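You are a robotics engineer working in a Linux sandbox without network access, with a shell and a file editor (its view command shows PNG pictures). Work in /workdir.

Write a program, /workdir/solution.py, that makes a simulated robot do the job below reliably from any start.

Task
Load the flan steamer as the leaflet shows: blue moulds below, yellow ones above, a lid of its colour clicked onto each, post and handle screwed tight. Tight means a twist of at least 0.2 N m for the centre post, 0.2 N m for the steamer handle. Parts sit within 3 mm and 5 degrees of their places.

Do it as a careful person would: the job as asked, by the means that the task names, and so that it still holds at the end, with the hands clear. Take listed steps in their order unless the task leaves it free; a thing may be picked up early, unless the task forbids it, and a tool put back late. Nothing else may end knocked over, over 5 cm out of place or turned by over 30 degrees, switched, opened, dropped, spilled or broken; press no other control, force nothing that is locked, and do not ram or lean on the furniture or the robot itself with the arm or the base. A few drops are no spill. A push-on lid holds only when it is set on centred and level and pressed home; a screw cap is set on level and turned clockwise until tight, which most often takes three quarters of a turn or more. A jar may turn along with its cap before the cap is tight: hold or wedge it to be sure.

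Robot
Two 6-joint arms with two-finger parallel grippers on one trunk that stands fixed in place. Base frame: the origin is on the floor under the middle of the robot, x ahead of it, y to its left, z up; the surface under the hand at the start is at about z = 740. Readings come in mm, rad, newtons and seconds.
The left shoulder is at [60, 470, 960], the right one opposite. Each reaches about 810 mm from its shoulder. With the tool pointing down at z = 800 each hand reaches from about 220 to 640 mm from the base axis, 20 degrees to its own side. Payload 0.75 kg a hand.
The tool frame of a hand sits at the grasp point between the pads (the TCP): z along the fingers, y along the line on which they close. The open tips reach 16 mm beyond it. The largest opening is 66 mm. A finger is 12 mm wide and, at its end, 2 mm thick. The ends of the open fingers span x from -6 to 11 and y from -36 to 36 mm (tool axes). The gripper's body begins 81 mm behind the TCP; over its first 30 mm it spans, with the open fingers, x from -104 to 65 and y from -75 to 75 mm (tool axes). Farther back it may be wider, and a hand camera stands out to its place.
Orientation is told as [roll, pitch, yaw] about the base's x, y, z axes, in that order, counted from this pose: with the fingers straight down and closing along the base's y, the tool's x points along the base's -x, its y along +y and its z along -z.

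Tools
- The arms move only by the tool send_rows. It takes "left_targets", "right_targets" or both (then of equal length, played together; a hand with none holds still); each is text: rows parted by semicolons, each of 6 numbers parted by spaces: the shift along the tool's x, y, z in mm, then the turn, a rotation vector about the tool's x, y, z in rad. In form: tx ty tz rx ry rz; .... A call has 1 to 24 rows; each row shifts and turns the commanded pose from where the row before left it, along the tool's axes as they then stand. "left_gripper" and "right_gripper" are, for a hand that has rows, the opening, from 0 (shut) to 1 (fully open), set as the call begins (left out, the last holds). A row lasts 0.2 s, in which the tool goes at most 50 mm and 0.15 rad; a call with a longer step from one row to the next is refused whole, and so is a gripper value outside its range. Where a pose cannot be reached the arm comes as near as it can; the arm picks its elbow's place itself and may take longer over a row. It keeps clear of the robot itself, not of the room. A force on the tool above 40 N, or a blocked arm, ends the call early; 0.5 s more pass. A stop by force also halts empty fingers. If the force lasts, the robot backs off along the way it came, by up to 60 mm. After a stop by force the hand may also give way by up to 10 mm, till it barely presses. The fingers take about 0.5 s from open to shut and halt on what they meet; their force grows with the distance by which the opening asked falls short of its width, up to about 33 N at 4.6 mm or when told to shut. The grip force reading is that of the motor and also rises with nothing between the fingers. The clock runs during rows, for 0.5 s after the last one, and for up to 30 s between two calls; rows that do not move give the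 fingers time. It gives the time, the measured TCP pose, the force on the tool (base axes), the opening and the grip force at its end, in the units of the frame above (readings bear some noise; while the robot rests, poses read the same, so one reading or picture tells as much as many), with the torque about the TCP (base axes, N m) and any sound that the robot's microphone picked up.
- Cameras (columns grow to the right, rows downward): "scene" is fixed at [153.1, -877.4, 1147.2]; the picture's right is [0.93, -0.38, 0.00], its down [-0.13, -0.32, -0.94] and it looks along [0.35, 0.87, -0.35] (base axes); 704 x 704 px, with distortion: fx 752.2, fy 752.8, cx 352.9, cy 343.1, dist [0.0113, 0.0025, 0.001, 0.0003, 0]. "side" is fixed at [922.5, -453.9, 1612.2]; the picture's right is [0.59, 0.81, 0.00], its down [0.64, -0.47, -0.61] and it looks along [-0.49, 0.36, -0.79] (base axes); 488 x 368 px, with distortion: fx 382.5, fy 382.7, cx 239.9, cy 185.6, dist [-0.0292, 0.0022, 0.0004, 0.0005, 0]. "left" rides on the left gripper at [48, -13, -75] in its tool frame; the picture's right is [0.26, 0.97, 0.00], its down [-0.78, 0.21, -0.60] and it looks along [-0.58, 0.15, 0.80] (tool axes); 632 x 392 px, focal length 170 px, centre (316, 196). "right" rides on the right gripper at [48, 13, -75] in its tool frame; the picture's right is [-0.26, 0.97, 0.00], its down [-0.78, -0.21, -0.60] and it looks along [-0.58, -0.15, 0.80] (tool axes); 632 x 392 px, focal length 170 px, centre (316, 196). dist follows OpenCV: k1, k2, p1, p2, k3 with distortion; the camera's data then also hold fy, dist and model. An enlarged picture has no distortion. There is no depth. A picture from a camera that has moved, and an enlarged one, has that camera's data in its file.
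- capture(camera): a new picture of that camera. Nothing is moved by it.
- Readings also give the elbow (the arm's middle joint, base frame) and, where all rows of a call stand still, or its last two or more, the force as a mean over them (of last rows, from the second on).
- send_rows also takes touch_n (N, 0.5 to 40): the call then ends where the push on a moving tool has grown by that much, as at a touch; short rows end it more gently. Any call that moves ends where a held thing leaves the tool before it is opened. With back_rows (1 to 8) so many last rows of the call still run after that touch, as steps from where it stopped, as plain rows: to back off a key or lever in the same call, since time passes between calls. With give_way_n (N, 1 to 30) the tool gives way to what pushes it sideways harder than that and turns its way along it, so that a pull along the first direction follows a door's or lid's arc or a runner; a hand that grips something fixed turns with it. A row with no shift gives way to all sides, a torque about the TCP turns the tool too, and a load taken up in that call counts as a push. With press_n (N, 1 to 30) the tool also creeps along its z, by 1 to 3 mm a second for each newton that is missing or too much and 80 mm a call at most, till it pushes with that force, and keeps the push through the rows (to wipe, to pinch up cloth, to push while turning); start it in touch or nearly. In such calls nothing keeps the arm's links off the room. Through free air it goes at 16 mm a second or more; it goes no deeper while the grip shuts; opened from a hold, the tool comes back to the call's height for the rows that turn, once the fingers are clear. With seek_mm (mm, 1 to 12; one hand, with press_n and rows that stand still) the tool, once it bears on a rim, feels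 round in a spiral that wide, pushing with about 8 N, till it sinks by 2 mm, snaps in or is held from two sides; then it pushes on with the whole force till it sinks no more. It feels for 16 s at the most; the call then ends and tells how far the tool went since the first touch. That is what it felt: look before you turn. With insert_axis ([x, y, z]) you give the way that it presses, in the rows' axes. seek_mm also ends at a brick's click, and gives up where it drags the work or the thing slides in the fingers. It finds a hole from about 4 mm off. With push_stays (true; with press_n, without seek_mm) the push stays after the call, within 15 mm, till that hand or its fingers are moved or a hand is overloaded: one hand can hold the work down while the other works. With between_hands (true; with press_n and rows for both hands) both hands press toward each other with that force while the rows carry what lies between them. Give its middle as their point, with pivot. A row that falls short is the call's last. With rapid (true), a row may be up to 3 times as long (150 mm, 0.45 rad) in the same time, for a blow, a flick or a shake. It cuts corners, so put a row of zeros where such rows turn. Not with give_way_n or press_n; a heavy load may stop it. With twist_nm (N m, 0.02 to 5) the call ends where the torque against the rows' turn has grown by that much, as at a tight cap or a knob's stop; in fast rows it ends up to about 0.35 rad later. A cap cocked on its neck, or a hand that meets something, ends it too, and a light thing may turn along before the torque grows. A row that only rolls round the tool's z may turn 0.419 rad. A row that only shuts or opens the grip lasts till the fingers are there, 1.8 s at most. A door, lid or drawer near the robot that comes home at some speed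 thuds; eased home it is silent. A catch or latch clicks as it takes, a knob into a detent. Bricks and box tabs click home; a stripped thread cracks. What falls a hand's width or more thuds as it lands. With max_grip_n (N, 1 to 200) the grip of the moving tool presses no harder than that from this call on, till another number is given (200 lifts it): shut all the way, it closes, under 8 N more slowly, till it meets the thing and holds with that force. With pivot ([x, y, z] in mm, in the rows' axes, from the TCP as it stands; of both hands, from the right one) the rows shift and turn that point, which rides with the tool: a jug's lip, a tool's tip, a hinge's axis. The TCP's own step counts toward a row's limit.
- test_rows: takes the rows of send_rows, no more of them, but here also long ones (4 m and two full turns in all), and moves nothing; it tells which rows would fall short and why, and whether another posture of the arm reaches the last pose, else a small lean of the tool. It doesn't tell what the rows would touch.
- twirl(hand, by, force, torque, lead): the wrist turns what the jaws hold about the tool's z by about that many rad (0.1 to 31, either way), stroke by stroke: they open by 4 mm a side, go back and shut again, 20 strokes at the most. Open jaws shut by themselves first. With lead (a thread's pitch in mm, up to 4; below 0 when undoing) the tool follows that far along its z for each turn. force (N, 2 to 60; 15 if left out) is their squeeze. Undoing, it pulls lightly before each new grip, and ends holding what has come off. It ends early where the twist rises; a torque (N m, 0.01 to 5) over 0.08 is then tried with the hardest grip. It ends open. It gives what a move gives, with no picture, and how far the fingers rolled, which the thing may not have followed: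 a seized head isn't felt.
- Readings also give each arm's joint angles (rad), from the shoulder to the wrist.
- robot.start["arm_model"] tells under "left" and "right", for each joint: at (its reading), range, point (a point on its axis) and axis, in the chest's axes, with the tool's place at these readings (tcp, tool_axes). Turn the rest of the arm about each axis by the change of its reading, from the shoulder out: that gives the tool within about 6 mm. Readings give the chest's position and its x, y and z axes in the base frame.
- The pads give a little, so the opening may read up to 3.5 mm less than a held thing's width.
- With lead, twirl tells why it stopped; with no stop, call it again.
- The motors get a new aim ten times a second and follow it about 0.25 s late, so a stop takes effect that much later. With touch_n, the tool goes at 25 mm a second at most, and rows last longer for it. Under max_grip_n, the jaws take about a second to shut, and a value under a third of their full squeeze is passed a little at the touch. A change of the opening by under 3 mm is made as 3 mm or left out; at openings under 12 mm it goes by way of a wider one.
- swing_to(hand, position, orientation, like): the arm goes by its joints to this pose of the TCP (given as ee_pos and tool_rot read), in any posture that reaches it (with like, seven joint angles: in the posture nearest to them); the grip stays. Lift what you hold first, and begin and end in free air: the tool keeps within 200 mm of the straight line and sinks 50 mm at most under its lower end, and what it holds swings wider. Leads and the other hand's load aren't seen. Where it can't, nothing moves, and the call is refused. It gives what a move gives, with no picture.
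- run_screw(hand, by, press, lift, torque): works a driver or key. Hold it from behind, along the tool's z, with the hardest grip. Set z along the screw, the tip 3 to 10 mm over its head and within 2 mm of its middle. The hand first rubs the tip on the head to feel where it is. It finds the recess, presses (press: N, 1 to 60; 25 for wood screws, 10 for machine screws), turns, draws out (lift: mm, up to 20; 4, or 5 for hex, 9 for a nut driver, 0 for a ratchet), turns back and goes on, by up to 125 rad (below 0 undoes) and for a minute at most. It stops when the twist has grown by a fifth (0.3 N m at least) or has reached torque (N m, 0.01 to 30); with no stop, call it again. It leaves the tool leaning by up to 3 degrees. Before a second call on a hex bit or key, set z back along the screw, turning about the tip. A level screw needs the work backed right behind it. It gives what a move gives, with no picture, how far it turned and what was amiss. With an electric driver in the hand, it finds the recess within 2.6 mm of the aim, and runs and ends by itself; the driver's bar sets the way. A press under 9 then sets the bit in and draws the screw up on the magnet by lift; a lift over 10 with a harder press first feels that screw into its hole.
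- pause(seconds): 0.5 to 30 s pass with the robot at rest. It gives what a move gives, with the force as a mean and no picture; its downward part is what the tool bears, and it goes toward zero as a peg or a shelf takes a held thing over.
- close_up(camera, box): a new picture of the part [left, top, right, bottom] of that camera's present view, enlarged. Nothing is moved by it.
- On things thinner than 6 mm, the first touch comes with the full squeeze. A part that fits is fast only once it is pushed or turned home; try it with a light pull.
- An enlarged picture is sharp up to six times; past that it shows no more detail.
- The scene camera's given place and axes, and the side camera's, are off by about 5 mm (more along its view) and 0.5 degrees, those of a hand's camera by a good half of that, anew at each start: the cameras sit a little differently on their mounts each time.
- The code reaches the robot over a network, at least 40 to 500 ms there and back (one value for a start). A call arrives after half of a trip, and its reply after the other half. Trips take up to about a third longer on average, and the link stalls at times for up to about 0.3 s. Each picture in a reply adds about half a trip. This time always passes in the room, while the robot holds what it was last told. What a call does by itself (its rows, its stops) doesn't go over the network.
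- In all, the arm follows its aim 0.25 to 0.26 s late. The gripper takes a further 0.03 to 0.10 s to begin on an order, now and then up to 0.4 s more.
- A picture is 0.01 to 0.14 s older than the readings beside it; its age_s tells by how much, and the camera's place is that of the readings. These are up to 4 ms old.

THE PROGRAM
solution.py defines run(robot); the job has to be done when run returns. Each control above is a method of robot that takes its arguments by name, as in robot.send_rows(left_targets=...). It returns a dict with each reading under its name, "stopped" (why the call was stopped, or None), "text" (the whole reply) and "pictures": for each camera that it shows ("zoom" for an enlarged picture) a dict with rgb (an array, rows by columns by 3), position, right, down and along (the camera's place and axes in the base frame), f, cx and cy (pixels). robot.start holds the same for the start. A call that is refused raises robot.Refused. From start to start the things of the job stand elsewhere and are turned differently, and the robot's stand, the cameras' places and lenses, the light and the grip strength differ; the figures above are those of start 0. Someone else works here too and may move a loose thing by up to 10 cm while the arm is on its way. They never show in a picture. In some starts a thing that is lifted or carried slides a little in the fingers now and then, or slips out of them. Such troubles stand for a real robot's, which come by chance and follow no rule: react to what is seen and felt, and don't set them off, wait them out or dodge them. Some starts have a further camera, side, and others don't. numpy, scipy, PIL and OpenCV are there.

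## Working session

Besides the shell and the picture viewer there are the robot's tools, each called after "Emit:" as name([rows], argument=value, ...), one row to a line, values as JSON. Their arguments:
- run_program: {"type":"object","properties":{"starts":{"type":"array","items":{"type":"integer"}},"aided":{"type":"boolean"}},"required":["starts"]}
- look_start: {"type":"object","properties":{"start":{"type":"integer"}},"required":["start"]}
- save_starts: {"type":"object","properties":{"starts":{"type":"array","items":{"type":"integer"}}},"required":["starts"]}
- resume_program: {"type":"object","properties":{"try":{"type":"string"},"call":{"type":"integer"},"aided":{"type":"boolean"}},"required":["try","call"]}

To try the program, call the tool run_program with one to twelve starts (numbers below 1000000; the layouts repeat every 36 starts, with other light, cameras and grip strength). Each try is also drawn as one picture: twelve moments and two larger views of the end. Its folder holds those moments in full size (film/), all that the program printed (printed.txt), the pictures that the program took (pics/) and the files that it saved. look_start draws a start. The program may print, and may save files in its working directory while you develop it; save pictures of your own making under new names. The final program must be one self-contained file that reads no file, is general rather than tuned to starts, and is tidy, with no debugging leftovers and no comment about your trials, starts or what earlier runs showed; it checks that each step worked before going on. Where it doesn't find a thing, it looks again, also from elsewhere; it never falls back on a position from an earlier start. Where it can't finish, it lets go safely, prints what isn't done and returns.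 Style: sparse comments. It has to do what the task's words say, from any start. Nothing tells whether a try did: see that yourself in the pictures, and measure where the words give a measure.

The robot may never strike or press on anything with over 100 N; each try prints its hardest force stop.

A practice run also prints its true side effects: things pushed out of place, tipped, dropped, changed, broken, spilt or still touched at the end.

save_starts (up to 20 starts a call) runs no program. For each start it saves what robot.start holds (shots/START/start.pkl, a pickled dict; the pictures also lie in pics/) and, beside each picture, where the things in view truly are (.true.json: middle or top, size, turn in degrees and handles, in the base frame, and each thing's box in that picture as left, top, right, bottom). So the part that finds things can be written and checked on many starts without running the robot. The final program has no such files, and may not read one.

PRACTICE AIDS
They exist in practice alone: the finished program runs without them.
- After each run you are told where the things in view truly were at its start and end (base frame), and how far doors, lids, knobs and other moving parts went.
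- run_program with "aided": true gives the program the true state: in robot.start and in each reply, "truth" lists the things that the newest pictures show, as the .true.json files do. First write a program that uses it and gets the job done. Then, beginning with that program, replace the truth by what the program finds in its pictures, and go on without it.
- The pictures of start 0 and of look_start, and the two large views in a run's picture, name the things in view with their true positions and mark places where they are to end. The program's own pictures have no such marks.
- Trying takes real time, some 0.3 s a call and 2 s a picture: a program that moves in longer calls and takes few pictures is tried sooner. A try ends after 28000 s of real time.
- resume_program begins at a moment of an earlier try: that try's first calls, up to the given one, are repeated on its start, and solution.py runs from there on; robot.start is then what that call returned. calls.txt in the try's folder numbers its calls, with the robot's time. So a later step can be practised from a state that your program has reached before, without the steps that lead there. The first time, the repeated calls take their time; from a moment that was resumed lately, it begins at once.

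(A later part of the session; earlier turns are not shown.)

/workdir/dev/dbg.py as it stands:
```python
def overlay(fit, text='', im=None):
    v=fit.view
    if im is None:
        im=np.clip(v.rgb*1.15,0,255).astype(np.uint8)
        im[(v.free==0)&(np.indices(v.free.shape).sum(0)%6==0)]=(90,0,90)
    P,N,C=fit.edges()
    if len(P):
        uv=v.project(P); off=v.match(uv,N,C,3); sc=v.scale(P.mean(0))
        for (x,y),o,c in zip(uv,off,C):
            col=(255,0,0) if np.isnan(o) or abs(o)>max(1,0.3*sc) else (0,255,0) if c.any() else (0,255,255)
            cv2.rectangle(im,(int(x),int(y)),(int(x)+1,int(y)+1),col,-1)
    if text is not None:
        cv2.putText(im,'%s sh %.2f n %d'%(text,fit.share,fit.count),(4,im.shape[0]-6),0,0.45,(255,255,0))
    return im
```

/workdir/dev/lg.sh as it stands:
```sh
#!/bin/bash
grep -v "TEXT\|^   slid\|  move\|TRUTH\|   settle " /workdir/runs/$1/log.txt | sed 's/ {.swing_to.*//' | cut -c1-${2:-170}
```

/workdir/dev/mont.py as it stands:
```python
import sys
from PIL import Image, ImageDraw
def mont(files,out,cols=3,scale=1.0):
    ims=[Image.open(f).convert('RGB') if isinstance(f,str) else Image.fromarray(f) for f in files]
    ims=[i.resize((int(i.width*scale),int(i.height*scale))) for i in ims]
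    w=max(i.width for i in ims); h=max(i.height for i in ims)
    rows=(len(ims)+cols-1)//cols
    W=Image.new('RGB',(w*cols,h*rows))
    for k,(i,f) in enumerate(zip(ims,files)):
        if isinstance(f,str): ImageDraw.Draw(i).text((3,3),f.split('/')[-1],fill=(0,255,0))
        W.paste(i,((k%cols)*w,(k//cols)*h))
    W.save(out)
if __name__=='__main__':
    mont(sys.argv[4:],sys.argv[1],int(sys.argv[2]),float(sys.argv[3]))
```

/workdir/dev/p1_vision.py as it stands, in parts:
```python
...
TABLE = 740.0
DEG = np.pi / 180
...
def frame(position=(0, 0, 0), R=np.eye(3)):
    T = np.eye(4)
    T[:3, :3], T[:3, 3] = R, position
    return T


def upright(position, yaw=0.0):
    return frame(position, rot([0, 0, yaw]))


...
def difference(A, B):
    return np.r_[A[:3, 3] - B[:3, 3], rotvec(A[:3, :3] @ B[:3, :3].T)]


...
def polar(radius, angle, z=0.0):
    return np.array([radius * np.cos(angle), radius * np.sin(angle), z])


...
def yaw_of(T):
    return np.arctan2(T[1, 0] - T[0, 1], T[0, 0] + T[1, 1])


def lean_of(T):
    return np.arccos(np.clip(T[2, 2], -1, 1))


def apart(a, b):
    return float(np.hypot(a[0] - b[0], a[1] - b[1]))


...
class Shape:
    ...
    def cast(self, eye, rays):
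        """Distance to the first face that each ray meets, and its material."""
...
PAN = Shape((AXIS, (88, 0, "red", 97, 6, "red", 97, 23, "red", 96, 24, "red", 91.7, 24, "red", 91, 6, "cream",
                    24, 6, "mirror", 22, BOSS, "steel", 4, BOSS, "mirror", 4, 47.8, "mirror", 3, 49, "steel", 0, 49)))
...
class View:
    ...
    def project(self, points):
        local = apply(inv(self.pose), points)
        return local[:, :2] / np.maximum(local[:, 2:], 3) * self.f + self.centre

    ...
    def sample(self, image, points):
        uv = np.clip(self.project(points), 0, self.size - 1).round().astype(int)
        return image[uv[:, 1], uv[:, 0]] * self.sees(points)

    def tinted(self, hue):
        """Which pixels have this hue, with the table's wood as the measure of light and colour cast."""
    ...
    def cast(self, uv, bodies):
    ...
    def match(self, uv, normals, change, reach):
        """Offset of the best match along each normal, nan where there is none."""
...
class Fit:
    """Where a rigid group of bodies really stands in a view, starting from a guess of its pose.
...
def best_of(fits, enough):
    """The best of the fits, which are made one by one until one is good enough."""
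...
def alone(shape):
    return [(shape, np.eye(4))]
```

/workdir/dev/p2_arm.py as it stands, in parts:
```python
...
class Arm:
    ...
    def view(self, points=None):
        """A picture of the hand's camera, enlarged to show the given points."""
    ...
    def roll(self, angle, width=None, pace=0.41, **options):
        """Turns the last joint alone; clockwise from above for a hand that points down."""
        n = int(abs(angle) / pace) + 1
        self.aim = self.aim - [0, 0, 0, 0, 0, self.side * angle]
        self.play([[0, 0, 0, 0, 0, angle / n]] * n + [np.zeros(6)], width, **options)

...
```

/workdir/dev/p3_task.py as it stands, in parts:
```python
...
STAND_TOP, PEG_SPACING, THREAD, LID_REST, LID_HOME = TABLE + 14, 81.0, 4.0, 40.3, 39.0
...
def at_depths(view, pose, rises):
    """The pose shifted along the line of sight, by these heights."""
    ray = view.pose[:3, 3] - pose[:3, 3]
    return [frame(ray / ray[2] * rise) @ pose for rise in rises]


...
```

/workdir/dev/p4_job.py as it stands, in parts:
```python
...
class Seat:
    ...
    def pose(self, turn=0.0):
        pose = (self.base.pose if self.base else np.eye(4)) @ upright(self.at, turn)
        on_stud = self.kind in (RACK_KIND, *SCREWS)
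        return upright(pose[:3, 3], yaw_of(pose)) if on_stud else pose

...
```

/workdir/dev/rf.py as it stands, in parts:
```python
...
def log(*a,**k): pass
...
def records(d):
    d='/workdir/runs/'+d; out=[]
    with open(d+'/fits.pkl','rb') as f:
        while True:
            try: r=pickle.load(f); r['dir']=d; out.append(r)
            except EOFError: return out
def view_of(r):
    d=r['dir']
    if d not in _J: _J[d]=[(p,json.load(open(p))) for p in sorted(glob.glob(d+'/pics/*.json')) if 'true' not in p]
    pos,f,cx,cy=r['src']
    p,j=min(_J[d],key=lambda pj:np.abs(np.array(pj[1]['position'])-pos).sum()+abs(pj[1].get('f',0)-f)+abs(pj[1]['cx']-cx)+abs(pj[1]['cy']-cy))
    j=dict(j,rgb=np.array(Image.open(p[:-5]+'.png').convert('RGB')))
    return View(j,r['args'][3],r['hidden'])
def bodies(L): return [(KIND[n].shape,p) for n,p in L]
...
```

View /workdir/dev/m.png

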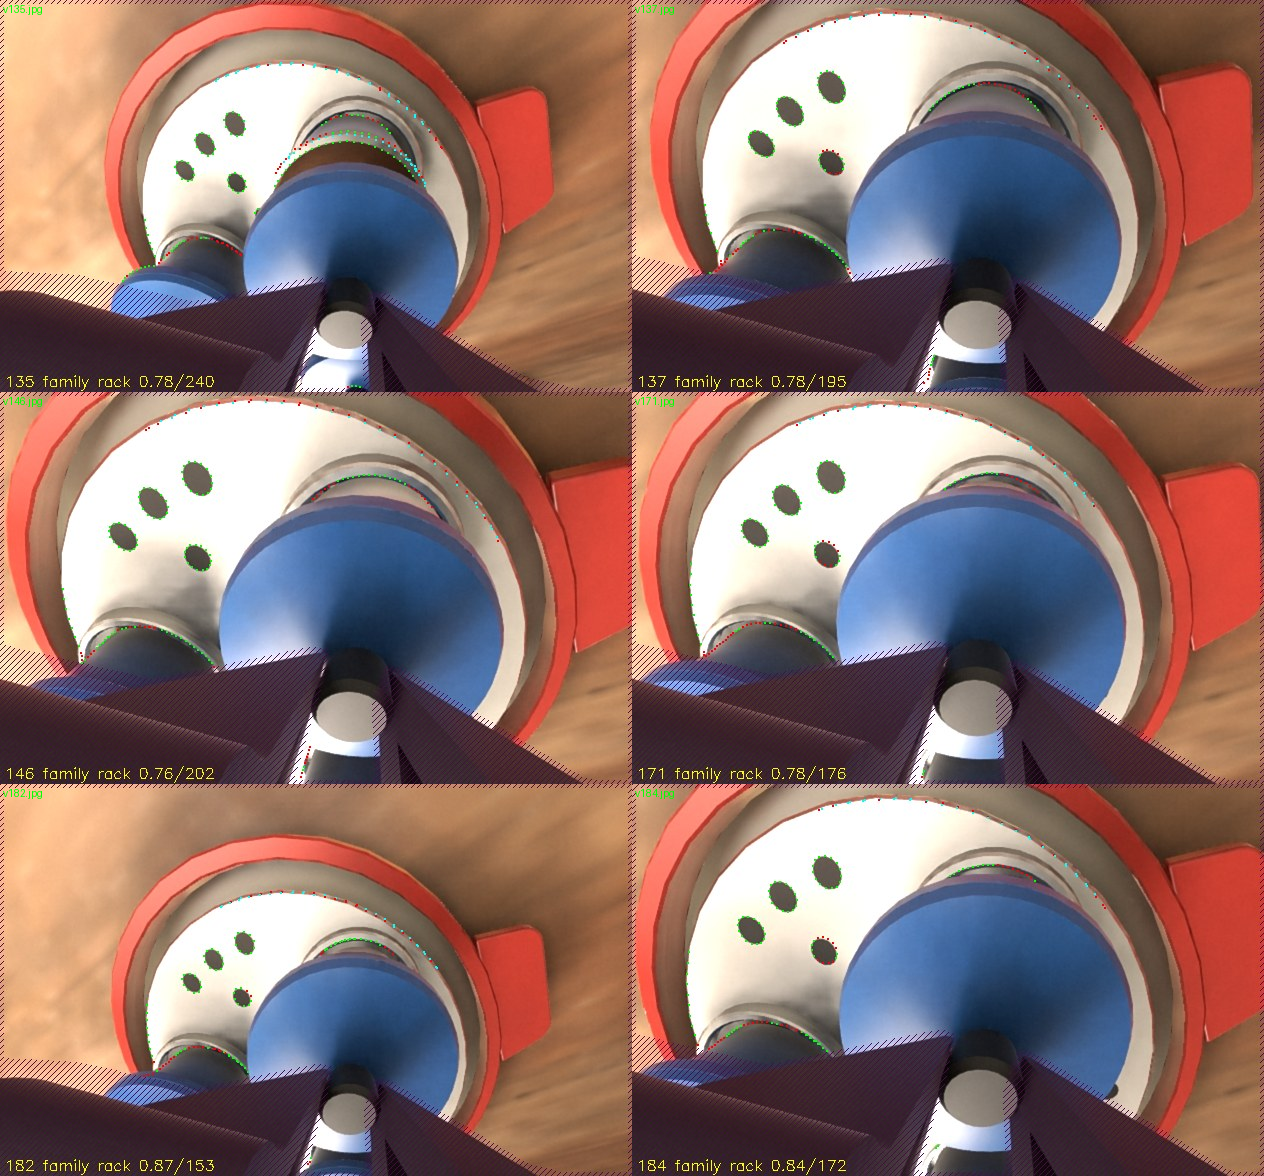

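```bash
cd /workdir/dev; cat > h1.py <<'EOF'
exec(open('rf.py').read())
import re,time
def seated(run):
    """numbers of (held, family) records of the last look before a press or of a look after 'down'."""
    L=open('/workdir/runs/%s/log.txt'%run).read().split('\n'); out=[]; held=fam=None; down=False; kind=None
    for l in L:
        if l.startswith('MOUNT'): kind=l.split()[2]; down=False
        m=re.match(r'  v(\d+) (held|family|settled)',l)
        if m:
            if m[2]=='held': held=int(m[1])
            else: fam=int(m[1])
        if l.startswith('   down'): down=True
        if l.startswith('   off') and down and kind=='lid': out.append((held,fam)); down=False
    return out
for run in sys.argv[1:]:
    R={r['n']:r for r in records(run)}
    for h,f in seated(run):
        r=R[f]; v=view_of(r); lid=R[h]['pose']
        moulds=[p for n,p in r['parts'] if 'mould' in n]
        def off(pose):
            seats=[pose@p@frame([0,0,LID_REST]) for p in moulds]; s=min(seats,key=lambda s:apart(s[:3,3],lid[:3,3]))
            return difference(lid,s)[:5]*[1,1,1,57,57]
        pan=[p for n,p in r['others'] if n=='pan'][0]; rest=[(n,p) for n,p in r['others'] if n!='pan']
        g=r['args'][0]; floor=758 if g[2,3]<800 else 846
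        level=upright([*pan[:2,3],TABLE],yaw_of(pan)); t=time.time()
        pf=best_of((Fit(v,gs,alone(PAN),bodies(rest)+[(s,g@p) for s,p in bodies(r['parts'])],(5,4,0.03,0.001),5) for gs in at_depths(v,level,(0,-5,5))),0.78)
        guess=pf.pose@inv(level)@upright([*g[:2,3],floor],yaw_of(g))
        nf=Fit(v,guess,bodies(r['parts']),bodies(r['others']),(3,0.7,0.005,0.04),3,0.07)
        print(run,f,'old',off(r['pose']),'z %.1f l %.1f sh %.2f'%(r['pose'][2,3],lean_of(r['pose'])/DEG,r['share']),'| pan z %.1f l %.1f sh %.2f n %d'%(pf.pose[2,3],lean_of(pf.pose)/DEG,pf.share,pf.count),'| new',off(nf.pose),'z %.1f l %.1f sh %.2f'%(nf.pose[2,3],lean_of(nf.pose)/DEG,nf.share),'%.1fs'%(time.time()-t),flush=True)
EOF
python h1.py 026_start49 026_start51 026_start46 026_start48 026_start52 026_start54 026_start55 026_start42 | cut -c5-
```

```text
start49 110 old [ 1.6  1.5  0.5  0.3 -0.8] z 759.2 l 0.9 sh 0.81 | pan z 740.5 l 0.5 sh 0.80 n 100 | new [ 1.5  1.5  0.2  0.5 -1. ] z 759.2 l 0.7 sh 0.82 0.1s
start49 130 old [ 0.6  0.2  0.3  0.7 -0.7] z 759.5 l 0.6 sh 0.95 | pan z 737.5 l 1.9 sh 0.80 n 88 | new [ 0.5 -0.   0.5  1.  -0.6] z 759.4 l 0.6 sh 0.92 0.2s
start49 146 old [-0.8 -0.2  3.   0.5 -1.6] z 755.8 l 1.7 sh 0.76 | pan z 739.7 l 0.4 sh 0.86 n 99 | new [-0.   0.3  1.1 -0.6 -0.4] z 756.9 l 0.3 sh 0.69 0.1s
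start51 121 old [ 0.7  1.   0.3 -0.2 -0. ] z 759.0 l 0.2 sh 0.80 | pan z 740.8 l 0.3 sh 0.82 n 115 | new [ 0.7  1.   0.3 -0.2 -0.1] z 759.0 l 0.2 sh 0.81 0.2s
start51 142 old [ 0.7 -0.6  2.7 -0.1  7.5] z 760.7 l 2.4 sh 0.66 | pan z 738.9 l 1.6 sh 0.84 n 60 | new [ 0.6  1.6  4.2 -3.3  6.9] z 757.0 l 1.0 sh 0.27 0.2s
start51 165 old [0.6 0.3 0.3 0.1 0.8] z 757.8 l 0.4 sh 0.84 | pan z 740.2 l 0.1 sh 0.92 n 74 | new [0.6 0.3 0.3 0.1 0.7] z 757.9 l 0.3 sh 0.84 0.1s
start51 183 old [ 1.4 -2.2  2.9  4.2  2.6] z 758.5 l 2.6 sh 0.77 | pan z 739.0 l 0.4 sh 0.77 n 102 | new [ 1.1 -1.3  1.6  1.8  2.2] z 757.7 l 0.4 sh 0.72 0.2s
start51 312 old [ 1.5  1.7 -0.   0.6  0. ] z 848.4 l 0.6 sh 0.74 | pan z 741.1 l 1.7 sh 0.84 n 37 | new [ 0.8  1.5 -0.8  1.2 -1.2] z 848.0 l 0.8 sh 0.62 0.2s
start51 322 old [ 0.1  0.1 -0.3 -0.3 -0.6] z 845.8 l 0.5 sh 0.67 | pan z 738.5 l 1.7 sh 0.64 n 39 | new [-1.   0.3 -0.6 -1.5 -1.4] z 845.1 l 1.4 sh 0.62 0.2s
start51 334 old [ 0.2  0.1 -0.3 -0.3  0.8] z 846.0 l 0.7 sh 0.76 | pan z 740.0 l 0.0 sh 0.00 n 0 | new [ 0.2  0.  -0.4 -0.2  0.7] z 846.0 l 0.6 sh 0.75 0.2s
start46 140 old [ 0.2 -0.3  2.5  1.4  0.4] z 759.6 l 0.3 sh 0.72 | pan z 741.4 l 0.2 sh 0.85 n 115 | new [ 0.2 -0.3  2.5  1.5  0.3] z 759.5 l 0.3 sh 0.71 0.2s
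start46 161 old [ 2.1 -1.5  0.7  1.2  0.9] z 759.0 l 0.3 sh 0.77 | pan z 740.7 l 0.6 sh 0.79 n 111 | new [ 1.9 -1.5  0.4  1.   0.5] z 759.0 l 0.2 sh 0.75 0.2s
start46 175 old [-2.   1.5 -0.2 -0.5 -0.1] z 759.1 l 0.2 sh 0.94 | pan z 741.1 l 0.6 sh 0.83 n 83 | new [-2.   1.5 -0.2 -0.5 -0.1] z 759.1 l 0.1 sh 0.93 0.1s
start46 292 old [-0.1 -0.2 -0.1 -0.   1.5] z 848.8 l 0.4 sh 0.69 | pan z 742.9 l 1.1 sh 0.83 n 30 | new [ 0.2 -0.1  0.5 -0.9  2. ] z 849.1 l 0.6 sh 0.68 0.3s
start46 306 old [ 0.8 -0.5  1.3  0.1 -0. ] z 846.0 l 0.4 sh 0.72 | pan z 748.6 l 3.5 sh 0.49 n 53 | new [ 5.2 -3.5 -5.5  2.2  3.2] z 854.1 l 3.7 sh 0.26 0.2s
start46 321 old [ 1.   1.6 -0.8 -0.3  0.5] z 845.8 l 0.4 sh 0.80 | pan z 740.0 l 0.0 sh 0.00 n 0 | new [ 1.   1.5 -0.8 -0.2  0.4] z 845.9 l 0.4 sh 0.80 0.2s
start48 123 old [ 2.5 -0.1  0.4  0.2  0.5] z 758.4 l 0.2 sh 0.73 | pan z 740.1 l 0.6 sh 0.77 n 92 | new [ 2.4 -0.2  0.4  0.4  0.4] z 758.4 l 0.3 sh 0.73 0.2s
start48 144 old [-2.2  0.3  2.7 -0.8  4.8] z 757.7 l 0.4 sh 0.87 | pan z 735.8 l 0.7 sh 0.84 n 85 | new [-2.3  0.1  2.9 -0.7  4.7] z 757.6 l 0.3 sh 0.85 0.2s
start48 162 old [-0.  -0.  -0.9 -0.6  0.2] z 757.6 l 3.3 sh 0.75 | pan z 739.4 l 0.4 sh 0.83 n 88 | new [3.1 0.  1.9 1.7 2.3] z 757.1 l 0.2 sh 0.64 0.2s
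start48 292 old [ 0.5  2.2  1.2 -2.8  1.1] z 847.2 l 3.2 sh 0.70 | pan z 739.2 l 2.5 sh 0.80 n 41 | new [-2.   0.6 -1.2  1.3 -1.8] z 845.2 l 2.2 sh 0.51 0.2s
start48 307 old [-0.1 -0.1  0.3 -0.3 -0.3] z 846.6 l 0.7 sh 0.95 | pan z 740.0 l 0.0 sh 0.00 n 0 | new [-0.1 -0.1  0.3 -0.3 -0.3] z 846.6 l 0.6 sh 0.96 0.2s
start48 317 old [ 0.3 -2.8  1.1 -1.  -1.1] z 845.1 l 1.7 sh 0.75 | pan z 740.0 l 3.4 sh 0.60 n 43 | new [ 4.3 -0.1  2.8  0.7  3.4] z 845.4 l 3.1 sh 0.46 0.2s
start52 103 old [ 2.6 -0.3  0.8 -1.4 -0.3] z 758.4 l 0.2 sh 0.75 | pan z 740.1 l 0.5 sh 0.84 n 101 | new [ 2.6 -0.3  0.7 -1.3 -0.4] z 758.4 l 0.2 sh 0.75 0.1s
start52 124 old [-0.1 -0.1  0.3  0.3 -0.7] z 759.4 l 0.4 sh 0.87 | pan z 738.3 l 1.6 sh 0.93 n 67 | new [-0.7  0.6  1.8 -1.1 -1.2] z 757.5 l 1.5 sh 0.44 0.1s
start52 137 old [-0.2  0.3 -0.2 -1.5 -0.5] z 757.7 l 1.4 sh 0.77 | pan z 740.2 l 0.4 sh 0.86 n 101 | new [ 0.1 -0.7  0.1 -0.3 -0.2] z 758.5 l 0.2 sh 0.67 0.1s
start52 251 old [ 2.5  4.8  1.4 -3.8  1.3] z 846.1 l 4.0 sh 0.64 | pan z 738.1 l 1.4 sh 0.75 n 36 | new [ 0.1  3.6 -1.1 -0.6 -1.1] z 844.9 l 1.3 sh 0.57 0.3s
start52 253 old [ 2.3  2.2  0.6  0.3 -1.1] z 846.0 l 3.8 sh 0.72 | pan z 737.9 l 2.2 sh 0.89 n 37 | new [-0.6  0.  -2.9  5.2 -3.9] z 844.3 l 2.1 sh 0.38 0.2s
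start52 269 old [ 0.3 -0.4  0.3 -0.3  0.3] z 845.9 l 0.5 sh 0.70 | pan z 738.8 l 1.3 sh 0.67 n 39 | new [ 0.  -0.4  0.2 -0.6  0. ] z 845.7 l 0.9 sh 0.73 0.2s
start52 281 old [-0.  -0.1  0.2 -0.2  0. ] z 845.9 l 0.2 sh 0.83 | pan z 740.0 l 0.0 sh 0.00 n 0 | new [-0.  -0.1  0.2 -0.2 -0. ] z 845.9 l 0.2 sh 0.83 0.3s
start54 113 old [ 1.8 -0.9  0.4 -0.3  0.1] z 756.6 l 0.2 sh 0.72 | pan z 738.5 l 0.3 sh 0.83 n 111 | new [ 1.8 -0.9  0.4 -0.3  0. ] z 756.6 l 0.2 sh 0.72 0.2s
start54 129 old [-0.5 -1.4  0.7  0.8 -0.9] z 758.1 l 0.6 sh 0.93 | pan z 739.4 l 0.1 sh 0.75 n 87 | new [-0.5 -1.5  0.7  0.9 -0.8] z 758.1 l 0.6 sh 0.93 0.2s
start54 147 old [-1.6 -0.6  1.3  0.7  2. ] z 756.7 l 2.1 sh 0.66 | pan z 739.0 l 0.4 sh 0.83 n 99 | new [-1.1 -0.5  2.   0.8  3.1] z 756.8 l 1.0 sh 0.63 0.1s
start54 280 old [ 1.3  1.6 -0.  -1.   2. ] z 847.8 l 2.1 sh 0.73 | pan z 740.2 l 0.4 sh 0.86 n 44 | new [ 1.4  0.6 -0.8 -0.1  0.7] z 847.1 l 0.7 sh 0.64 0.2s
start54 291 old [ 0.6 -0.5  0.2  0.2  1.3] z 846.9 l 1.2 sh 0.75 | pan z 738.4 l 2.2 sh 0.80 n 44 | new [-1.8  0.7 -2.  -2.1 -0.7] z 846.5 l 2.0 sh 0.68 0.2s
start54 307 old [ 0.7  0.  -0.1 -0.2  0. ] z 846.2 l 0.5 sh 0.79 | pan z 740.0 l 0.0 sh 0.00 n 0 | new [ 0.7 -0.  -0.1 -0.1 -0. ] z 846.2 l 0.4 sh 0.79 0.2s
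start55 96 old [0.2 0.2 0.2 0.3 0. ] z 758.5 l 0.3 sh 0.86 | pan z 740.4 l 0.2 sh 0.82 n 128 | new [0.5 0.2 0.2 0.2 0.1] z 758.6 l 0.1 sh 0.87 0.1s
start55 122 old [ 1.2 -1.9  1.  -0.2  0.1] z 757.8 l 0.2 sh 0.77 | pan z 739.9 l 0.3 sh 0.92 n 110 | new [ 1.2 -1.9  0.9 -0.3 -0. ] z 757.8 l 0.3 sh 0.77 0.1s
start55 138 old [ 0.2 -0.6  0.4 -1.   0.1] z 758.7 l 0.7 sh 0.84 | pan z 740.3 l 0.3 sh 0.85 n 93 | new [ 0.2 -0.6  0.4 -0.9  0.1] z 758.7 l 0.6 sh 0.85 0.1s
start55 246 old [0.7 1.4 0.2 0.1 0.2] z 848.4 l 0.3 sh 0.65 | pan z 741.5 l 1.1 sh 0.85 n 34 | new [ 0.1  0.6 -0.2  0.8 -0.1] z 848.1 l 0.6 sh 0.67 0.2s
start55 259 old [ 1.3  0.1 -0.2 -0.4 -0. ] z 846.6 l 0.1 sh 0.74 | pan z 739.2 l 1.8 sh 0.75 n 44 | new [ 0.7  0.2 -0.2 -0.8 -1. ] z 845.9 l 1.1 sh 0.67 0.2s
start55 276 old [ 0.   0.2  0.1 -0.5 -0.3] z 847.1 l 1.3 sh 0.95 | pan z 740.0 l 0.0 sh 0.00 n 0 | new [ 0.   0.1  0.2 -0.4 -0.2] z 847.1 l 1.3 sh 0.94 0.2s
start42 121 old [ 0.8  2.1  0.8 -1.5  1.1] z 758.2 l 0.1 sh 0.79 | pan z 740.1 l 0.4 sh 0.85 n 107 | new [ 0.8  2.   0.8 -1.4  1. ] z 758.2 l 0.2 sh 0.80 0.1s
start42 140 old [ 0.4 -0.   1.8  0.6  0.6] z 757.1 l 0.9 sh 0.78 | pan z 740.1 l 0.6 sh 0.90 n 105 | new [ 0.9  0.1  0.5 -0.3  0.3] z 758.1 l 0.2 sh 0.81 0.1s
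start42 156 old [ 1.  -0.2  0.1  0.1 -0.1] z 758.2 l 0.3 sh 0.85 | pan z 739.7 l 0.3 sh 0.84 n 91 | new [ 1.  -0.2  0.1  0.2 -0.1] z 758.1 l 0.2 sh 0.85 0.2s
start42 261 old [ 0.7  1.7 -0.2 -1.1 -0.5] z 847.6 l 2.1 sh 0.73 | pan z 740.0 l 0.8 sh 0.81 n 37 | new [-0.6  1.  -1.5  0.7 -1.3] z 847.1 l 0.8 sh 0.61 0.2s
start42 281 old [ 1.  -0.4 -0.5 -0.7  0.4] z 847.0 l 0.6 sh 0.70 | pan z 739.7 l 1.7 sh 0.89 n 38 | new [ 0.9 -0.1 -0.7 -1.3  0.3] z 846.8 l 1.0 sh 0.67 0.2s
start42 291 old [ 0.6 -0.5  0.3 -0.1 -0.5] z 847.1 l 0.2 sh 0.83 | pan z 740.0 l 0.0 sh 0.00 n 0 | new [ 0.6 -0.4  0.3 -0.1 -0.5] z 847.1 l 0.2 sh 0.83 0.2s
```

```bash
cd /workdir/runs/026_start46; python ../../dev/mont.py ../../dev/m2.png 2 1 v322.jpg v336.jpg; cd /workdir/dev; ./lg.sh 026_start51 | grep -B32 -A12 "TROUBLE the blue lid doesn" | cut -c1-150; ./lg.sh 026_start55 | grep -B8 -A12 "TROUBLE"
```

```text
  v125 held blue lid | [400.9 124.5 823.6] lean 0.6 yaw 40.5 sh 0.99 n 130
  v126 family rack | [429.3  80.6 760.4] lean 0.6 yaw 0.8 sh 0.79 n 467
  v127 settled | [429.7  80.5 759.8] lean 0.4 yaw 0.8 sh 0.78 n 461
   off [-3.4 -0.3 20.4  0.5 -0.7]
  v128 held blue lid | [401.3 124.9 811.6] lean 0.7 yaw 41.9 sh 0.97 n 130
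  v129 family rack | [430.6  80.8 759.8] lean 0.3 yaw 0.6 sh 0.75 n 424
  v130 settled | [430.7  80.9 759.9] lean 0.3 yaw 0.5 sh 0.81 n 416
   off [-3.7 -0.3  8.4 -0.5  0.9]
  v131 held blue lid | [405.1 126.8 814. ] lean 0.9 yaw 41.4 sh 0.96 n 140
  v132 family rack | [430.5  81.2 760.6] lean 0.4 yaw 0.5 sh 0.82 n 481
  v133 settled | [430.6  81.3 760.5] lean 0.4 yaw 0.4 sh 0.82 n 482
   off [ 0.4  1.1 10.5  0.4 -0.3]
  v134 held blue lid | [407.3 126.  810.7] lean 0.3 yaw 40.7 sh 0.92 n 138
  v135 family rack | [430.9  81.2 759.6] lean 0.5 yaw 0.4 sh 0.84 n 455
  v136 settled | [431.   81.3 759.7] lean 0.4 yaw 0.2 sh 0.84 n 451
   off [ 2.3  0.4  7.9 -0.4  0.2]
  v137 held blue lid | [407.2 126.1 809.2] lean 0.4 yaw 40.7 sh 0.90 n 136
  v138 family rack | [430.6  80.5 759.1] lean 0.3 yaw 0.2 sh 0.83 n 461
  v139 settled | [430.6  80.6 759.1] lean 0.4 yaw -0.0 sh 0.80 n 459
   off [ 2.4  0.9  7.1  0.1 -0.1]
   down 0 [2.2 3.4 4.2] [2.2, 3.2, 6.3]
   down 0 [-3.  -3.   3.3] [8.6, 11.2, -0.3]
   down 1 [3.2 5.  6.1] [-5.8, -9.6, 4.3]
   down 2 [3.3 4.4 4.1] [1.8, 1.8, 5.0]
   down 3 [1.9 4.3 3.7] [-6.4, -11.5, 3.0]
   down 4 [0.2 2.3 3. ] [-6.4, -9.1, 2.6]
   down 5 [1.5 1.4 2.2] [-7.7, -11.6, 3.1]
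   down 6 [0.4 2.2 1.8] [-1.5, -4.2, 5.7]
  v140 held blue lid | [402.7 125.7 804.7] lean 6.8 yaw 40.8 sh 1.00 n 116
  v141 family rack | [430.2  81.4 760.1] lean 2.5 yaw 2.8 sh 0.68 n 416
  v142 settled | [430.1  81.4 760.7] lean 2.4 yaw 2.7 sh 0.66 n 412
   off [ 0.7 -0.6  2.7 -0.1  7.5]
TROUBLE the blue lid doesn't go into its place
  v143 held blue lid | [405.9 127.7 853. ] lean 7.0 yaw 40.7 sh 0.99 n 150
  v144 held blue lid | [ 373.9 -126.8  796.5] lean 0.5 yaw -9.9 sh 0.99 n 152
   touch 7 7.37 [-2.9, -4.4, 3.8]
   touch 1 1.52 [1.7, 0.8, 1.6]
   touch -4 0.82 [-1.1, -2.7, 10.7]
MARK setting a blue lid in its place call 284 t 312.0
MOUNT blue lid [ 373.1 -126.5  740.8] left tilt 25.0 [ 0.   0.  40.3]
  v145 sight blue lid | [ 380.2 -134.   739.5] lean 0.3 yaw -10.1 sh 0.95 n 151
  v146 sight blue lid | [ 380.8 -133.5  739.8] lean 0.1 yaw -9.9 sh 0.93 n 199
TROUBLE the left hand can't reach [ 380. -132.  770.]
MARK setting a blue lid in its place call 293 t 328.1
MOUNT blue lid [ 380.8 -133.5  739.9] left tilt 30.0 [ 0.   0.  40.3]
   touch -4 -2.06 [0.0, 1.4, 8.2]
   touch -9 -2.02 [-3.7, -2.1, 19.3]
MARK setting a blue lid in its place call 231 t 294.5
MOUNT blue lid [ 312.5 -138.1  738. ] left tilt 20.0 [ 0.   0.  40.3]
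  v101 sight blue lid | [ 320.8 -144.9  740.5] lean 0.2 yaw 35.3 sh 0.97 n 144
  v102 sight blue lid | [ 320.7 -144.3  739.8] lean 0.2 yaw 35.4 sh 0.85 n 194
  v103 sight blue lid | [ 320.7 -144.7  740.6] lean 0.1 yaw 35.4 sh 0.90 n 193
  v104 sight blue lid | [ 320.5 -145.2  740.9] lean 0.1 yaw 35.4 sh 0.90 n 188
TROUBLE the left hand can't reach [ 320. -145.  771.]
MARK setting a blue lid in its place call 244 t 314.6
MOUNT blue lid [ 320.5 -145.2  740.8] left tilt 25.0 [ 0.   0.  40.3]
  v105 sight blue lid | [ 320.3 -145.   740.3] lean 0.1 yaw 35.4 sh 0.95 n 164
  v106 sight blue lid | [ 320.4 -144.6  740.4] lean 0.2 yaw 35.4 sh 0.84 n 197
gripped blue lid 15.0 31.4
  v107 held blue lid | [ 321.2 -147.9  768.7] lean 1.0 yaw 35.6 sh 0.84 n 120
  v108 held blue lid | [421.8 183.7 829.3] lean 1.1 yaw 60.6 sh 0.83 n 108
  v109 family rack | [446.9 136.7 759.3] lean 0.9 yaw -1.0 sh 0.72 n 346
  v110 settled | [447.  136.5 758.5] lean 0.3 yaw -1.3 sh 0.77 n 353
   off [-2.   1.9 27.6 -0.8 -0.2]
  v111 held blue lid | [427.4 177.3 813. ] lean 0.3 yaw 59.1 sh 0.88 n 114
  v112 family rack | [448.1 136.3 758.9] lean 0.5 yaw -0.3 sh 0.67 n 356
```

View /workdir/dev/m2.png

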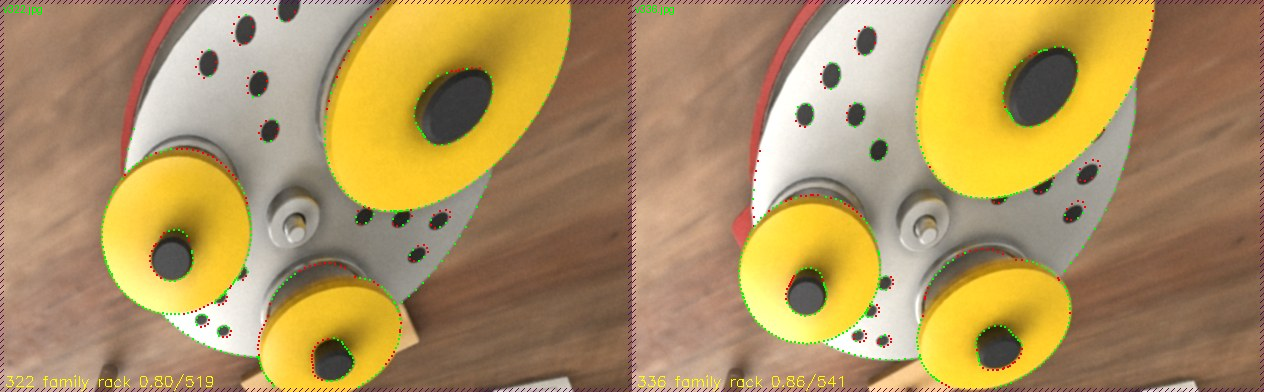

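```bash
cd /workdir/dev; cat > h2.py <<'EOF'
exec(open('rf.py').read())
import re,time
def looks(run):
    L=open('/workdir/runs/%s/log.txt'%run).read().split('\n'); out=[]; held=fam=None; down=False; kind=None
    for l in L:
        if l.startswith(('MOUNT','ALIGN','TIGHT','RELAY')): kind=l.split()[2] if l.startswith('MOUNT') else None; down=False
        m=re.match(r'  v(\d+) (held|family|settled)',l)
        if m and m[2]!='held': fam=int(m[1])
        if l.startswith('   down'): down=True
        if l.startswith('   off') and not down and kind=='lid': out.append(fam)
    return out
for run in sys.argv[1:]:
    R={r['n']:r for r in records(run)}; out=[]
    for f in looks(run):
        r=R[f]; v=view_of(r); g=r['pose']; floor=758 if g[2,3]<800 else 846
        row=[g[2,3]-floor,lean_of(g)/DEG,r['share']*10]
        for sp in ((5,1,0.008,0.04),(5,0.6,0.004,0.04)):
            nf=Fit(v,upright([*g[:2,3],floor],yaw_of(g)),bodies(r['parts']),bodies(r['others']),sp,3,0.07)
            row+=[nf.pose[2,3]-floor,lean_of(nf.pose)/DEG,nf.share*10]
        out.append(row)
        if row[1]>1.3 or row[4]>1.3 or row[2]-row[5]>1: print('  ',run,f,np.array(row))
    print(run,'rms',np.sqrt((np.array(out)**2).mean(0)))
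EOF
python h2.py 026_start49 026_start51 026_start46 026_start48 026_start52 026_start54 026_start55 026_start42 | cut -c1-150
cat > h3.py <<'EOF'
exec(open('rf.py').read())
import re
def heading(view, pan, members, W):
    radii=(103,106,109)
    points = np.array([pan[:3,3] + polar(r, a * DEG, 22) for r in radii for a in range(360)])
    outside = np.isinf(view.cast(view.project(points), members)[0])
    red = (view.sample(view.tinted("red") - 0.5, points) * outside).reshape(6, 180).mean(0)
    score = sum(np.roll(red, k) * np.cos(k * np.pi / 30) for k in range(-24, 25))
    box = sum(np.roll(red, k) * np.clip((W - abs(k))/2,-1,1) for k in range(-30, 31))
    return red,score,box
ims=[]
for run in sys.argv[1:]:
    R={r['n']:r for r in records(run)}; last=None
    for l in open('/workdir/runs/%s/log.txt'%run):
        m=re.match(r'  v(\d+) (family|settled)',l)
        if m: last=int(m[1])
        if l.startswith('ALIGN'):
            r=R[last]; v=view_of(r); pan=[p for n,p in r['others'] if n=='pan'][0]; pan=frame(r['pose'][:3,3]-r['args'][0][:3,3])@pan
            mem=[(s,r['pose']@p) for s,p in bodies(r['parts'])]+[(PAN,pan)]
            red,s,b=heading(v,pan,mem,14)
            k=b.argmax(); sharp=b[k]-max(b[(k+5)%180],b[k-5])
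            print(run[4:],last,len(r['parts']),'%d'%r['pose'][2,3],'stored %.1f'%(yaw_of(pan)/DEG),'cos',s.argmax()-90,'%.1f'%s.max(),'box',k-90,'%.1f sharp %.1f'%(b.max(),sharp),''.join('#' if x>0.3 else '+' if x>0.05 else ' ' if x>-0.05 else '-' if x>-0.3 else '=' for x in red[60:120]))
EOF
python h3.py 026_start46 026_start48 026_start51 026_start52 026_start54 026_start55 026_start42 023_start0 023_start3 023_start5
```

```text
   026_start49 137 [-2.7  2.2  7.8 -1.   0.2  7.5 -0.7  0.   7.4]
   026_start49 140 [-2.6  2.   6.9  0.4  0.6  6.5  0.4  0.4  6.5]
   026_start49 142 [-1.4  2.7  7.  -0.3  1.1  7.1 -0.3  0.2  6.6]
   026_start49 144 [-1.5  1.8  7.9 -0.7  1.1  7.5 -0.4  0.1  7.3]
   026_start49 156 [-1.1  2.3  7.8 -1.1  0.6  7.6 -0.8  0.2  7.7]
   026_start49 158 [-3.5  2.8  8.2 -0.6  1.3  7.3 -1.1  0.1  8.1]
   026_start49 160 [-3.2  2.5  8.3 -1.5  1.5  7.9 -1.1  0.1  7.4]
   026_start49 169 [-2.8  2.5  8.4 -1.2  0.9  7.8 -0.3  0.2  7.5]
   026_start49 171 [-3.3  3.1  7.8 -0.5  1.   7.1 -0.3  0.2  7. ]
   026_start49 173 [-3.   2.9  8.3  0.1  1.2  7.2 -0.3  0.2  7.5]
   026_start49 175 [-2.6  2.7  8.2 -0.8  0.7  7.5  0.1  0.1  7.2]
   026_start49 182 [-3.5  3.7  8.7  1.2  0.4  6.8  1.1  0.2  6.9]
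   026_start49 184 [-3.6  2.7  8.4 -0.2  1.1  7.2  0.7  0.2  7.7]
026_start49 rms [2.1 1.9 8.  0.9 0.8 7.7 0.8 0.3 7.6]
   026_start51 133 [2.5 0.4 8.2 1.1 0.7 5.2 1.2 0.6 5.3]
   026_start51 179 [-1.   1.5  7.6 -1.1  0.7  7.5 -0.6  0.1  7.6]
026_start51 rms [1.3 0.6 7.9 1.2 0.5 7.8 1.2 0.3 7.8]
   026_start46 129 [3.1 0.5 7.8 2.5 0.5 4.7 1.7 0.3 3.9]
   026_start46 281 [4.5 0.6 7.5 4.1 0.3 6.4 2.2 0.3 4.2]
   026_start46 283 [4.2 0.5 7.5 3.1 0.1 4.4 1.7 0.1 3.6]
   026_start46 286 [4.2 0.3 7.7 3.1 0.2 4.6 2.  0.3 4.1]
026_start46 rms [2.1 0.5 7.8 1.9 0.4 7.4 1.5 0.3 7.3]
   026_start48 133 [1.6 2.3 8.5 0.3 0.3 7.5 0.2 0.2 7.5]
   026_start48 135 [1.5 2.4 9.1 0.  0.1 8.1 0.  0.1 8.1]
   026_start48 138 [ 1.1  1.8  9.2  0.1  0.4  8.2 -0.   0.2  8.1]
   026_start48 141 [1.2 1.  9.4 0.3 0.2 8.4 0.3 0.2 8.4]
   026_start48 315 [-1.   1.5  8.  -0.5  1.   8.  -0.2  0.7  8. ]
026_start48 rms [0.9 1.  8.2 0.6 0.4 7.9 0.6 0.3 7.9]
026_start52 rms [0.9 0.5 7.7 0.8 0.5 7.7 0.8 0.3 7.6]
   026_start54 139 [-1.9  1.6  7.2 -0.7  0.9  6.9 -1.   0.4  6.6]
   026_start54 142 [-1.   2.2  6.7 -0.7  0.4  6.3 -0.7  0.3  6.4]
   026_start54 145 [-1.4  2.2  7.5 -0.4  0.6  5.6 -0.5  0.4  5.4]
026_start54 rms [1.  0.9 7.7 0.9 0.4 7.5 0.7 0.3 7.4]
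026_start55 rms [0.6 0.4 8.3 0.6 0.4 8.2 0.6 0.4 8.2]
   026_start42 130 [0.7 1.6 8.4 0.4 0.7 8.4 0.3 0.2 7.7]
   026_start42 266 [-0.2  1.7  8.3 -0.1  1.2  8.2  0.1  0.5  8.1]
026_start42 rms [0.6 0.7 7.9 0.5 0.5 7.9 0.5 0.3 7.8]
start46 53 1 757 stored 1.0 cos -1 12.6 box -1 24.2 sharp 6.1 ===============-+##########################+----------------
start46 57 1 757 stored 1.0 cos 0 12.7 box 0 24.6 sharp 6.2 ===============-+###########################+==-------------
start46 177 7 756 stored 1.0 cos 0 12.8 box 0 24.6 sharp 6.2 ===============-############################+==-------------
start46 221 1 846 stored 1.0 cos -3 4.3 box -1 7.9 sharp 0.9 ----------------+++++++++++++++++++++++-                    
start46 226 1 846 stored 1.0 cos -4 3.6 box -2 7.1 sharp 1.1 ----------------++++++++++++++ +++++-                       
start46 323 7 844 stored 1.0 cos -85 1.1 box -84 3.8 sharp 0.8 --------------                                              
start46 337 7 843 stored 1.0 cos -4 2.2 box -2 5.6 sharp 1.2 ----------------+++++++++-                                  
start46 344 7 846 stored 1.0 cos -87 1.1 box -86 3.8 sharp 0.9 -----------------                                           
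start46 357 7 843 stored 1.0 cos -5 1.8 box -3 5.1 sharp 1.2 ---------------++++++ +                                     
start46 365 7 845 stored 1.0 cos -86 1.1 box -85 3.8 sharp 0.9 ---------------                                             
start46 380 7 844 stored 1.0 cos -2 1.2 box -2 4.2 sharp 1.2 ----------------+++ -                                       
start48 41 1 757 stored -0.8 cos -2 12.2 box -1 25.0 sharp 4.1 =============== #####################+      -===============
start48 45 1 758 stored -0.8 cos -2 12.6 box -1 25.7 sharp 4.6 =============== ######################++    -===============
start48 164 7 757 stored -0.8 cos 0 10.5 box 0 23.7 sharp 5.9 ===============- ####+#+#+####+++##########+-===============
start48 177 7 757 stored -0.8 cos 0 11.2 box 0 24.4 sharp 5.7 ===============- ##########+++#############+-===============
start48 218 1 846 stored -0.8 cos 1 6.9 box 1 14.2 sharp 3.8 -----------------+++++++++++++++++++++++++++++--------------
start48 222 1 846 stored -0.8 cos 0 6.9 box 0 14.1 sharp 3.7 ----------------+++++++++++++++++++++++++++++---------------
start48 319 7 846 stored -0.8 cos 0 6.9 box 0 13.8 sharp 3.1 ----------------++++++++++++++++++++++++++++++--------------
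start48 332 7 845 stored -0.8 cos 1 6.9 box 1 14.2 sharp 3.6 -----------------+++++++++++++++++++++++++++++--------------
start51 46 1 758 stored -3.0 cos -2 13.5 box -2 27.7 sharp 6.8 =============-+########################### =================
start51 50 1 758 stored -3.0 cos -2 13.7 box -2 28.1 sharp 7.0 =============-+########################### =================
start51 185 7 757 stored -3.0 cos -1 11.0 box -1 24.2 sharp 6.3 ==============-+###++#++#####+############# ================
start51 197 7 757 stored -3.0 cos -1 11.7 box -1 24.8 sharp 5.9 =============- +#########++################+================
start51 236 1 846 stored -3.0 cos -1 6.9 box -1 14.1 sharp 3.8 ---------------+++++++++++++++++++++++++++++----------------
start51 240 1 846 stored -3.0 cos -1 6.9 box -1 14.0 sharp 3.6 ---------------+++++++++++++++++++++++++++++----------------
start51 336 7 845 stored -3.0 cos -1 6.9 box -1 14.2 sharp 3.8 ---------------+++++++++++++++++++++++++++++----------------
start51 346 7 845 stored -3.0 cos -1 6.9 box -1 14.1 sharp 3.8 ---------------+++++++++++++++++++++++++++++----------------
start52 39 1 757 stored -1.1 cos -1 13.8 box -1 28.0 sharp 6.5 =============== ############################-===============
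start52 44 1 756 stored -1.1 cos 0 13.6 box 0 27.3 sharp 6.5 ===============-+########################### ---============
start52 139 7 757 stored -1.1 cos 2 11.1 box 1 23.3 sharp 5.3 ===============- +++++#++###+################+-=============
start52 183 1 846 stored -1.1 cos 0 6.9 box 0 13.8 sharp 3.2 ----------------+++++++++++++++++++++++++++++---------------
start52 187 1 845 stored -1.1 cos 1 6.9 box 1 14.1 sharp 3.8 -----------------+++++++++++++++++++++++++++++--------------
start52 283 7 845 stored -1.1 cos 0 6.9 box 0 14.1 sharp 3.8 ----------------+++++++++++++++++++++++++++++---------------
start52 295 7 844 stored -1.1 cos 1 6.9 box 1 14.0 sharp 3.6 -----------------+++++++++++++++++++++++++++++--------------
start54 46 1 758 stored 5.5 cos 3 13.8 box 3 28.0 sharp 6.8 ================== ############################+============
start54 51 1 758 stored 5.5 cos 3 13.8 box 3 27.9 sharp 6.7 ================== ############################ -===========
start54 149 7 757 stored 5.5 cos 2 11.3 box 2 24.1 sharp 5.7 ================--+##++#######+############### =============
start54 161 7 757 stored 5.5 cos 2 11.7 box 2 24.5 sharp 5.5 ================- +########################### =============
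start54 208 1 847 stored 5.5 cos 1 6.9 box 1 14.1 sharp 3.8 -----------------+++++++++++++++++++++++++++++--------------
start54 212 1 847 stored 5.5 cos 1 6.9 box 1 14.1 sharp 3.8 -----------------+++++++++++++++++++++++++++++--------------
start54 309 7 845 stored 5.5 cos 1 6.9 box 1 14.0 sharp 3.4 ----------------++++++++++++++++++++++++++++++--------------
start54 323 7 845 stored 5.5 cos 1 6.9 box 1 14.1 sharp 3.8 -----------------+++++++++++++++++++++++++++++--------------
start55 36 1 758 stored -0.2 cos 0 13.6 box 0 27.0 sharp 6.7 ================ ########################### ==============-
start55 41 1 757 stored -0.2 cos 0 13.8 box 0 27.2 sharp 7.0 ===============-+############################-==============
start55 140 7 758 stored -0.2 cos 0 13.7 box 0 27.0 sharp 7.3 ================ ############################-=============-
start55 180 1 846 stored -0.2 cos -1 6.1 box 0 10.5 sharp 2.6 ----------------+++++++++++++++++++++++++++++-----------    
start55 184 1 846 stored -0.2 cos -1 5.8 box 0 10.0 sharp 2.5 -----------------++++++++++++++++++++++++++++----------     
start55 278 7 846 stored -0.2 cos 1 4.7 box 0 9.0 sharp 2.4 -----------------++++++  ++++++++++++++++++++---------------
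start55 287 7 846 stored -0.2 cos 1 4.2 box 0 7.6 sharp 1.9 -------------------++++++  ++++++++++++++++++-----------    
start42 45 1 759 stored 3.4 cos 3 12.5 box 3 25.2 sharp 5.2 ==================-######################++++++------=======
start42 49 1 759 stored 3.4 cos 2 12.5 box 3 25.2 sharp 4.9 ================== #####################++++++++----========
start42 158 7 759 stored 3.4 cos 4 10.3 box 2 21.2 sharp 4.3 ===============--+++++++######################+-=--------===
start42 195 1 847 stored 3.4 cos 0 6.9 box 0 14.1 sharp 3.8 ----------------+++++++++++++++++++++++++++++---------------
start42 293 7 847 stored 3.4 cos -1 6.9 box -1 13.9 sharp 3.5 ---------------+++++++++++++++++++++++++++++----------------
start42 301 7 847 stored 3.4 cos 0 6.9 box 0 14.1 sharp 3.8 ----------------+++++++++++++++++++++++++++++---------------
start0 35 1 758 stored -0.1 cos 0 11.5 box 0 25.8 sharp 7.8 ================ ############++++++++####### ===============
start0 39 1 758 stored -0.1 cos 0 12.6 box 0 26.7 sharp 7.1 ===============-+#################++######## ===============
start0 168 7 757 stored -0.1 cos 0 8.0 box 0 19.8 sharp 4.3 ================- #+++++++++++++++++++   ##   ==============
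start0 179 7 758 stored -0.1 cos 0 9.8 box 1 22.3 sharp 4.6 ================- #######+++++++++#########++--=============
start0 216 1 846 stored -0.1 cos 1 6.9 box 1 14.1 sharp 3.8 -----------------+++++++++++++++++++++++++++++--------------
start0 220 1 846 stored -0.1 cos 1 6.9 box 1 13.9 sharp 3.5 -----------------+++++++++++++++++++++++++++++--------------
start0 317 7 846 stored -0.1 cos 1 6.9 box 1 14.1 sharp 3.8 -----------------+++++++++++++++++++++++++++++--------------
start0 321 7 846 stored -0.1 cos 1 6.9 box 1 14.1 sharp 3.8 -----------------+++++++++++++++++++++++++++++--------------
start3 40 1 758 stored 0.5 cos 1 13.7 box 1 26.9 sharp 6.7 ================-+###########################+-=============
start3 44 1 758 stored 0.5 cos 1 13.8 box 1 27.5 sharp 6.8 ================-+########################### -=============
start3 148 7 758 stored 0.5 cos 1 13.8 box 1 27.8 sharp 7.0 ================-+########################### ==============
start3 154 7 758 stored 0.5 cos 1 13.8 box 1 27.9 sharp 7.3 =================+########################### ==============
start3 196 1 846 stored 0.5 cos 0 6.4 box 1 11.6 sharp 2.7 -----------------+++++++++++++++++++++++++++++--------------
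start3 200 1 846 stored 0.5 cos 1 6.1 box 0 10.9 sharp 3.3 -----   ---------++++++++++++++++++++++++++++---------------
start3 305 7 847 stored 0.5 cos 1 4.6 box 0 9.0 sharp 2.5 ------------------++++++++  +++++++++++++++++---------------
start3 318 7 847 stored 0.5 cos 2 3.6 box 0 7.1 sharp 1.5 ----------          ---+++++++ ++++++++++++++---------------
start5 41 1 758 stored 0.1 cos -1 13.8 box -1 28.1 sharp 7.2 ==============- ############################================
start5 46 1 758 stored 0.1 cos 0 13.7 box -1 27.9 sharp 6.4 ===============-###########################+ ===============
start5 147 7 758 stored 0.1 cos 0 11.8 box 0 24.8 sharp 6.0 ==============- +###########+###############+===============
start5 159 7 757 stored 0.1 cos 0 11.7 box 0 24.7 sharp 5.7 ==============- ++#########+################ ===============
start5 205 1 846 stored 0.1 cos -1 6.9 box -1 14.1 sharp 3.8 ---------------+++++++++++++++++++++++++++++----------------
start5 209 1 845 stored 0.1 cos -1 6.9 box -1 14.1 sharp 3.8 ---------------+++++++++++++++++++++++++++++----------------
start5 309 7 845 stored 0.1 cos -1 6.9 box -1 14.1 sharp 3.8 ---------------+++++++++++++++++++++++++++++----------------
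```

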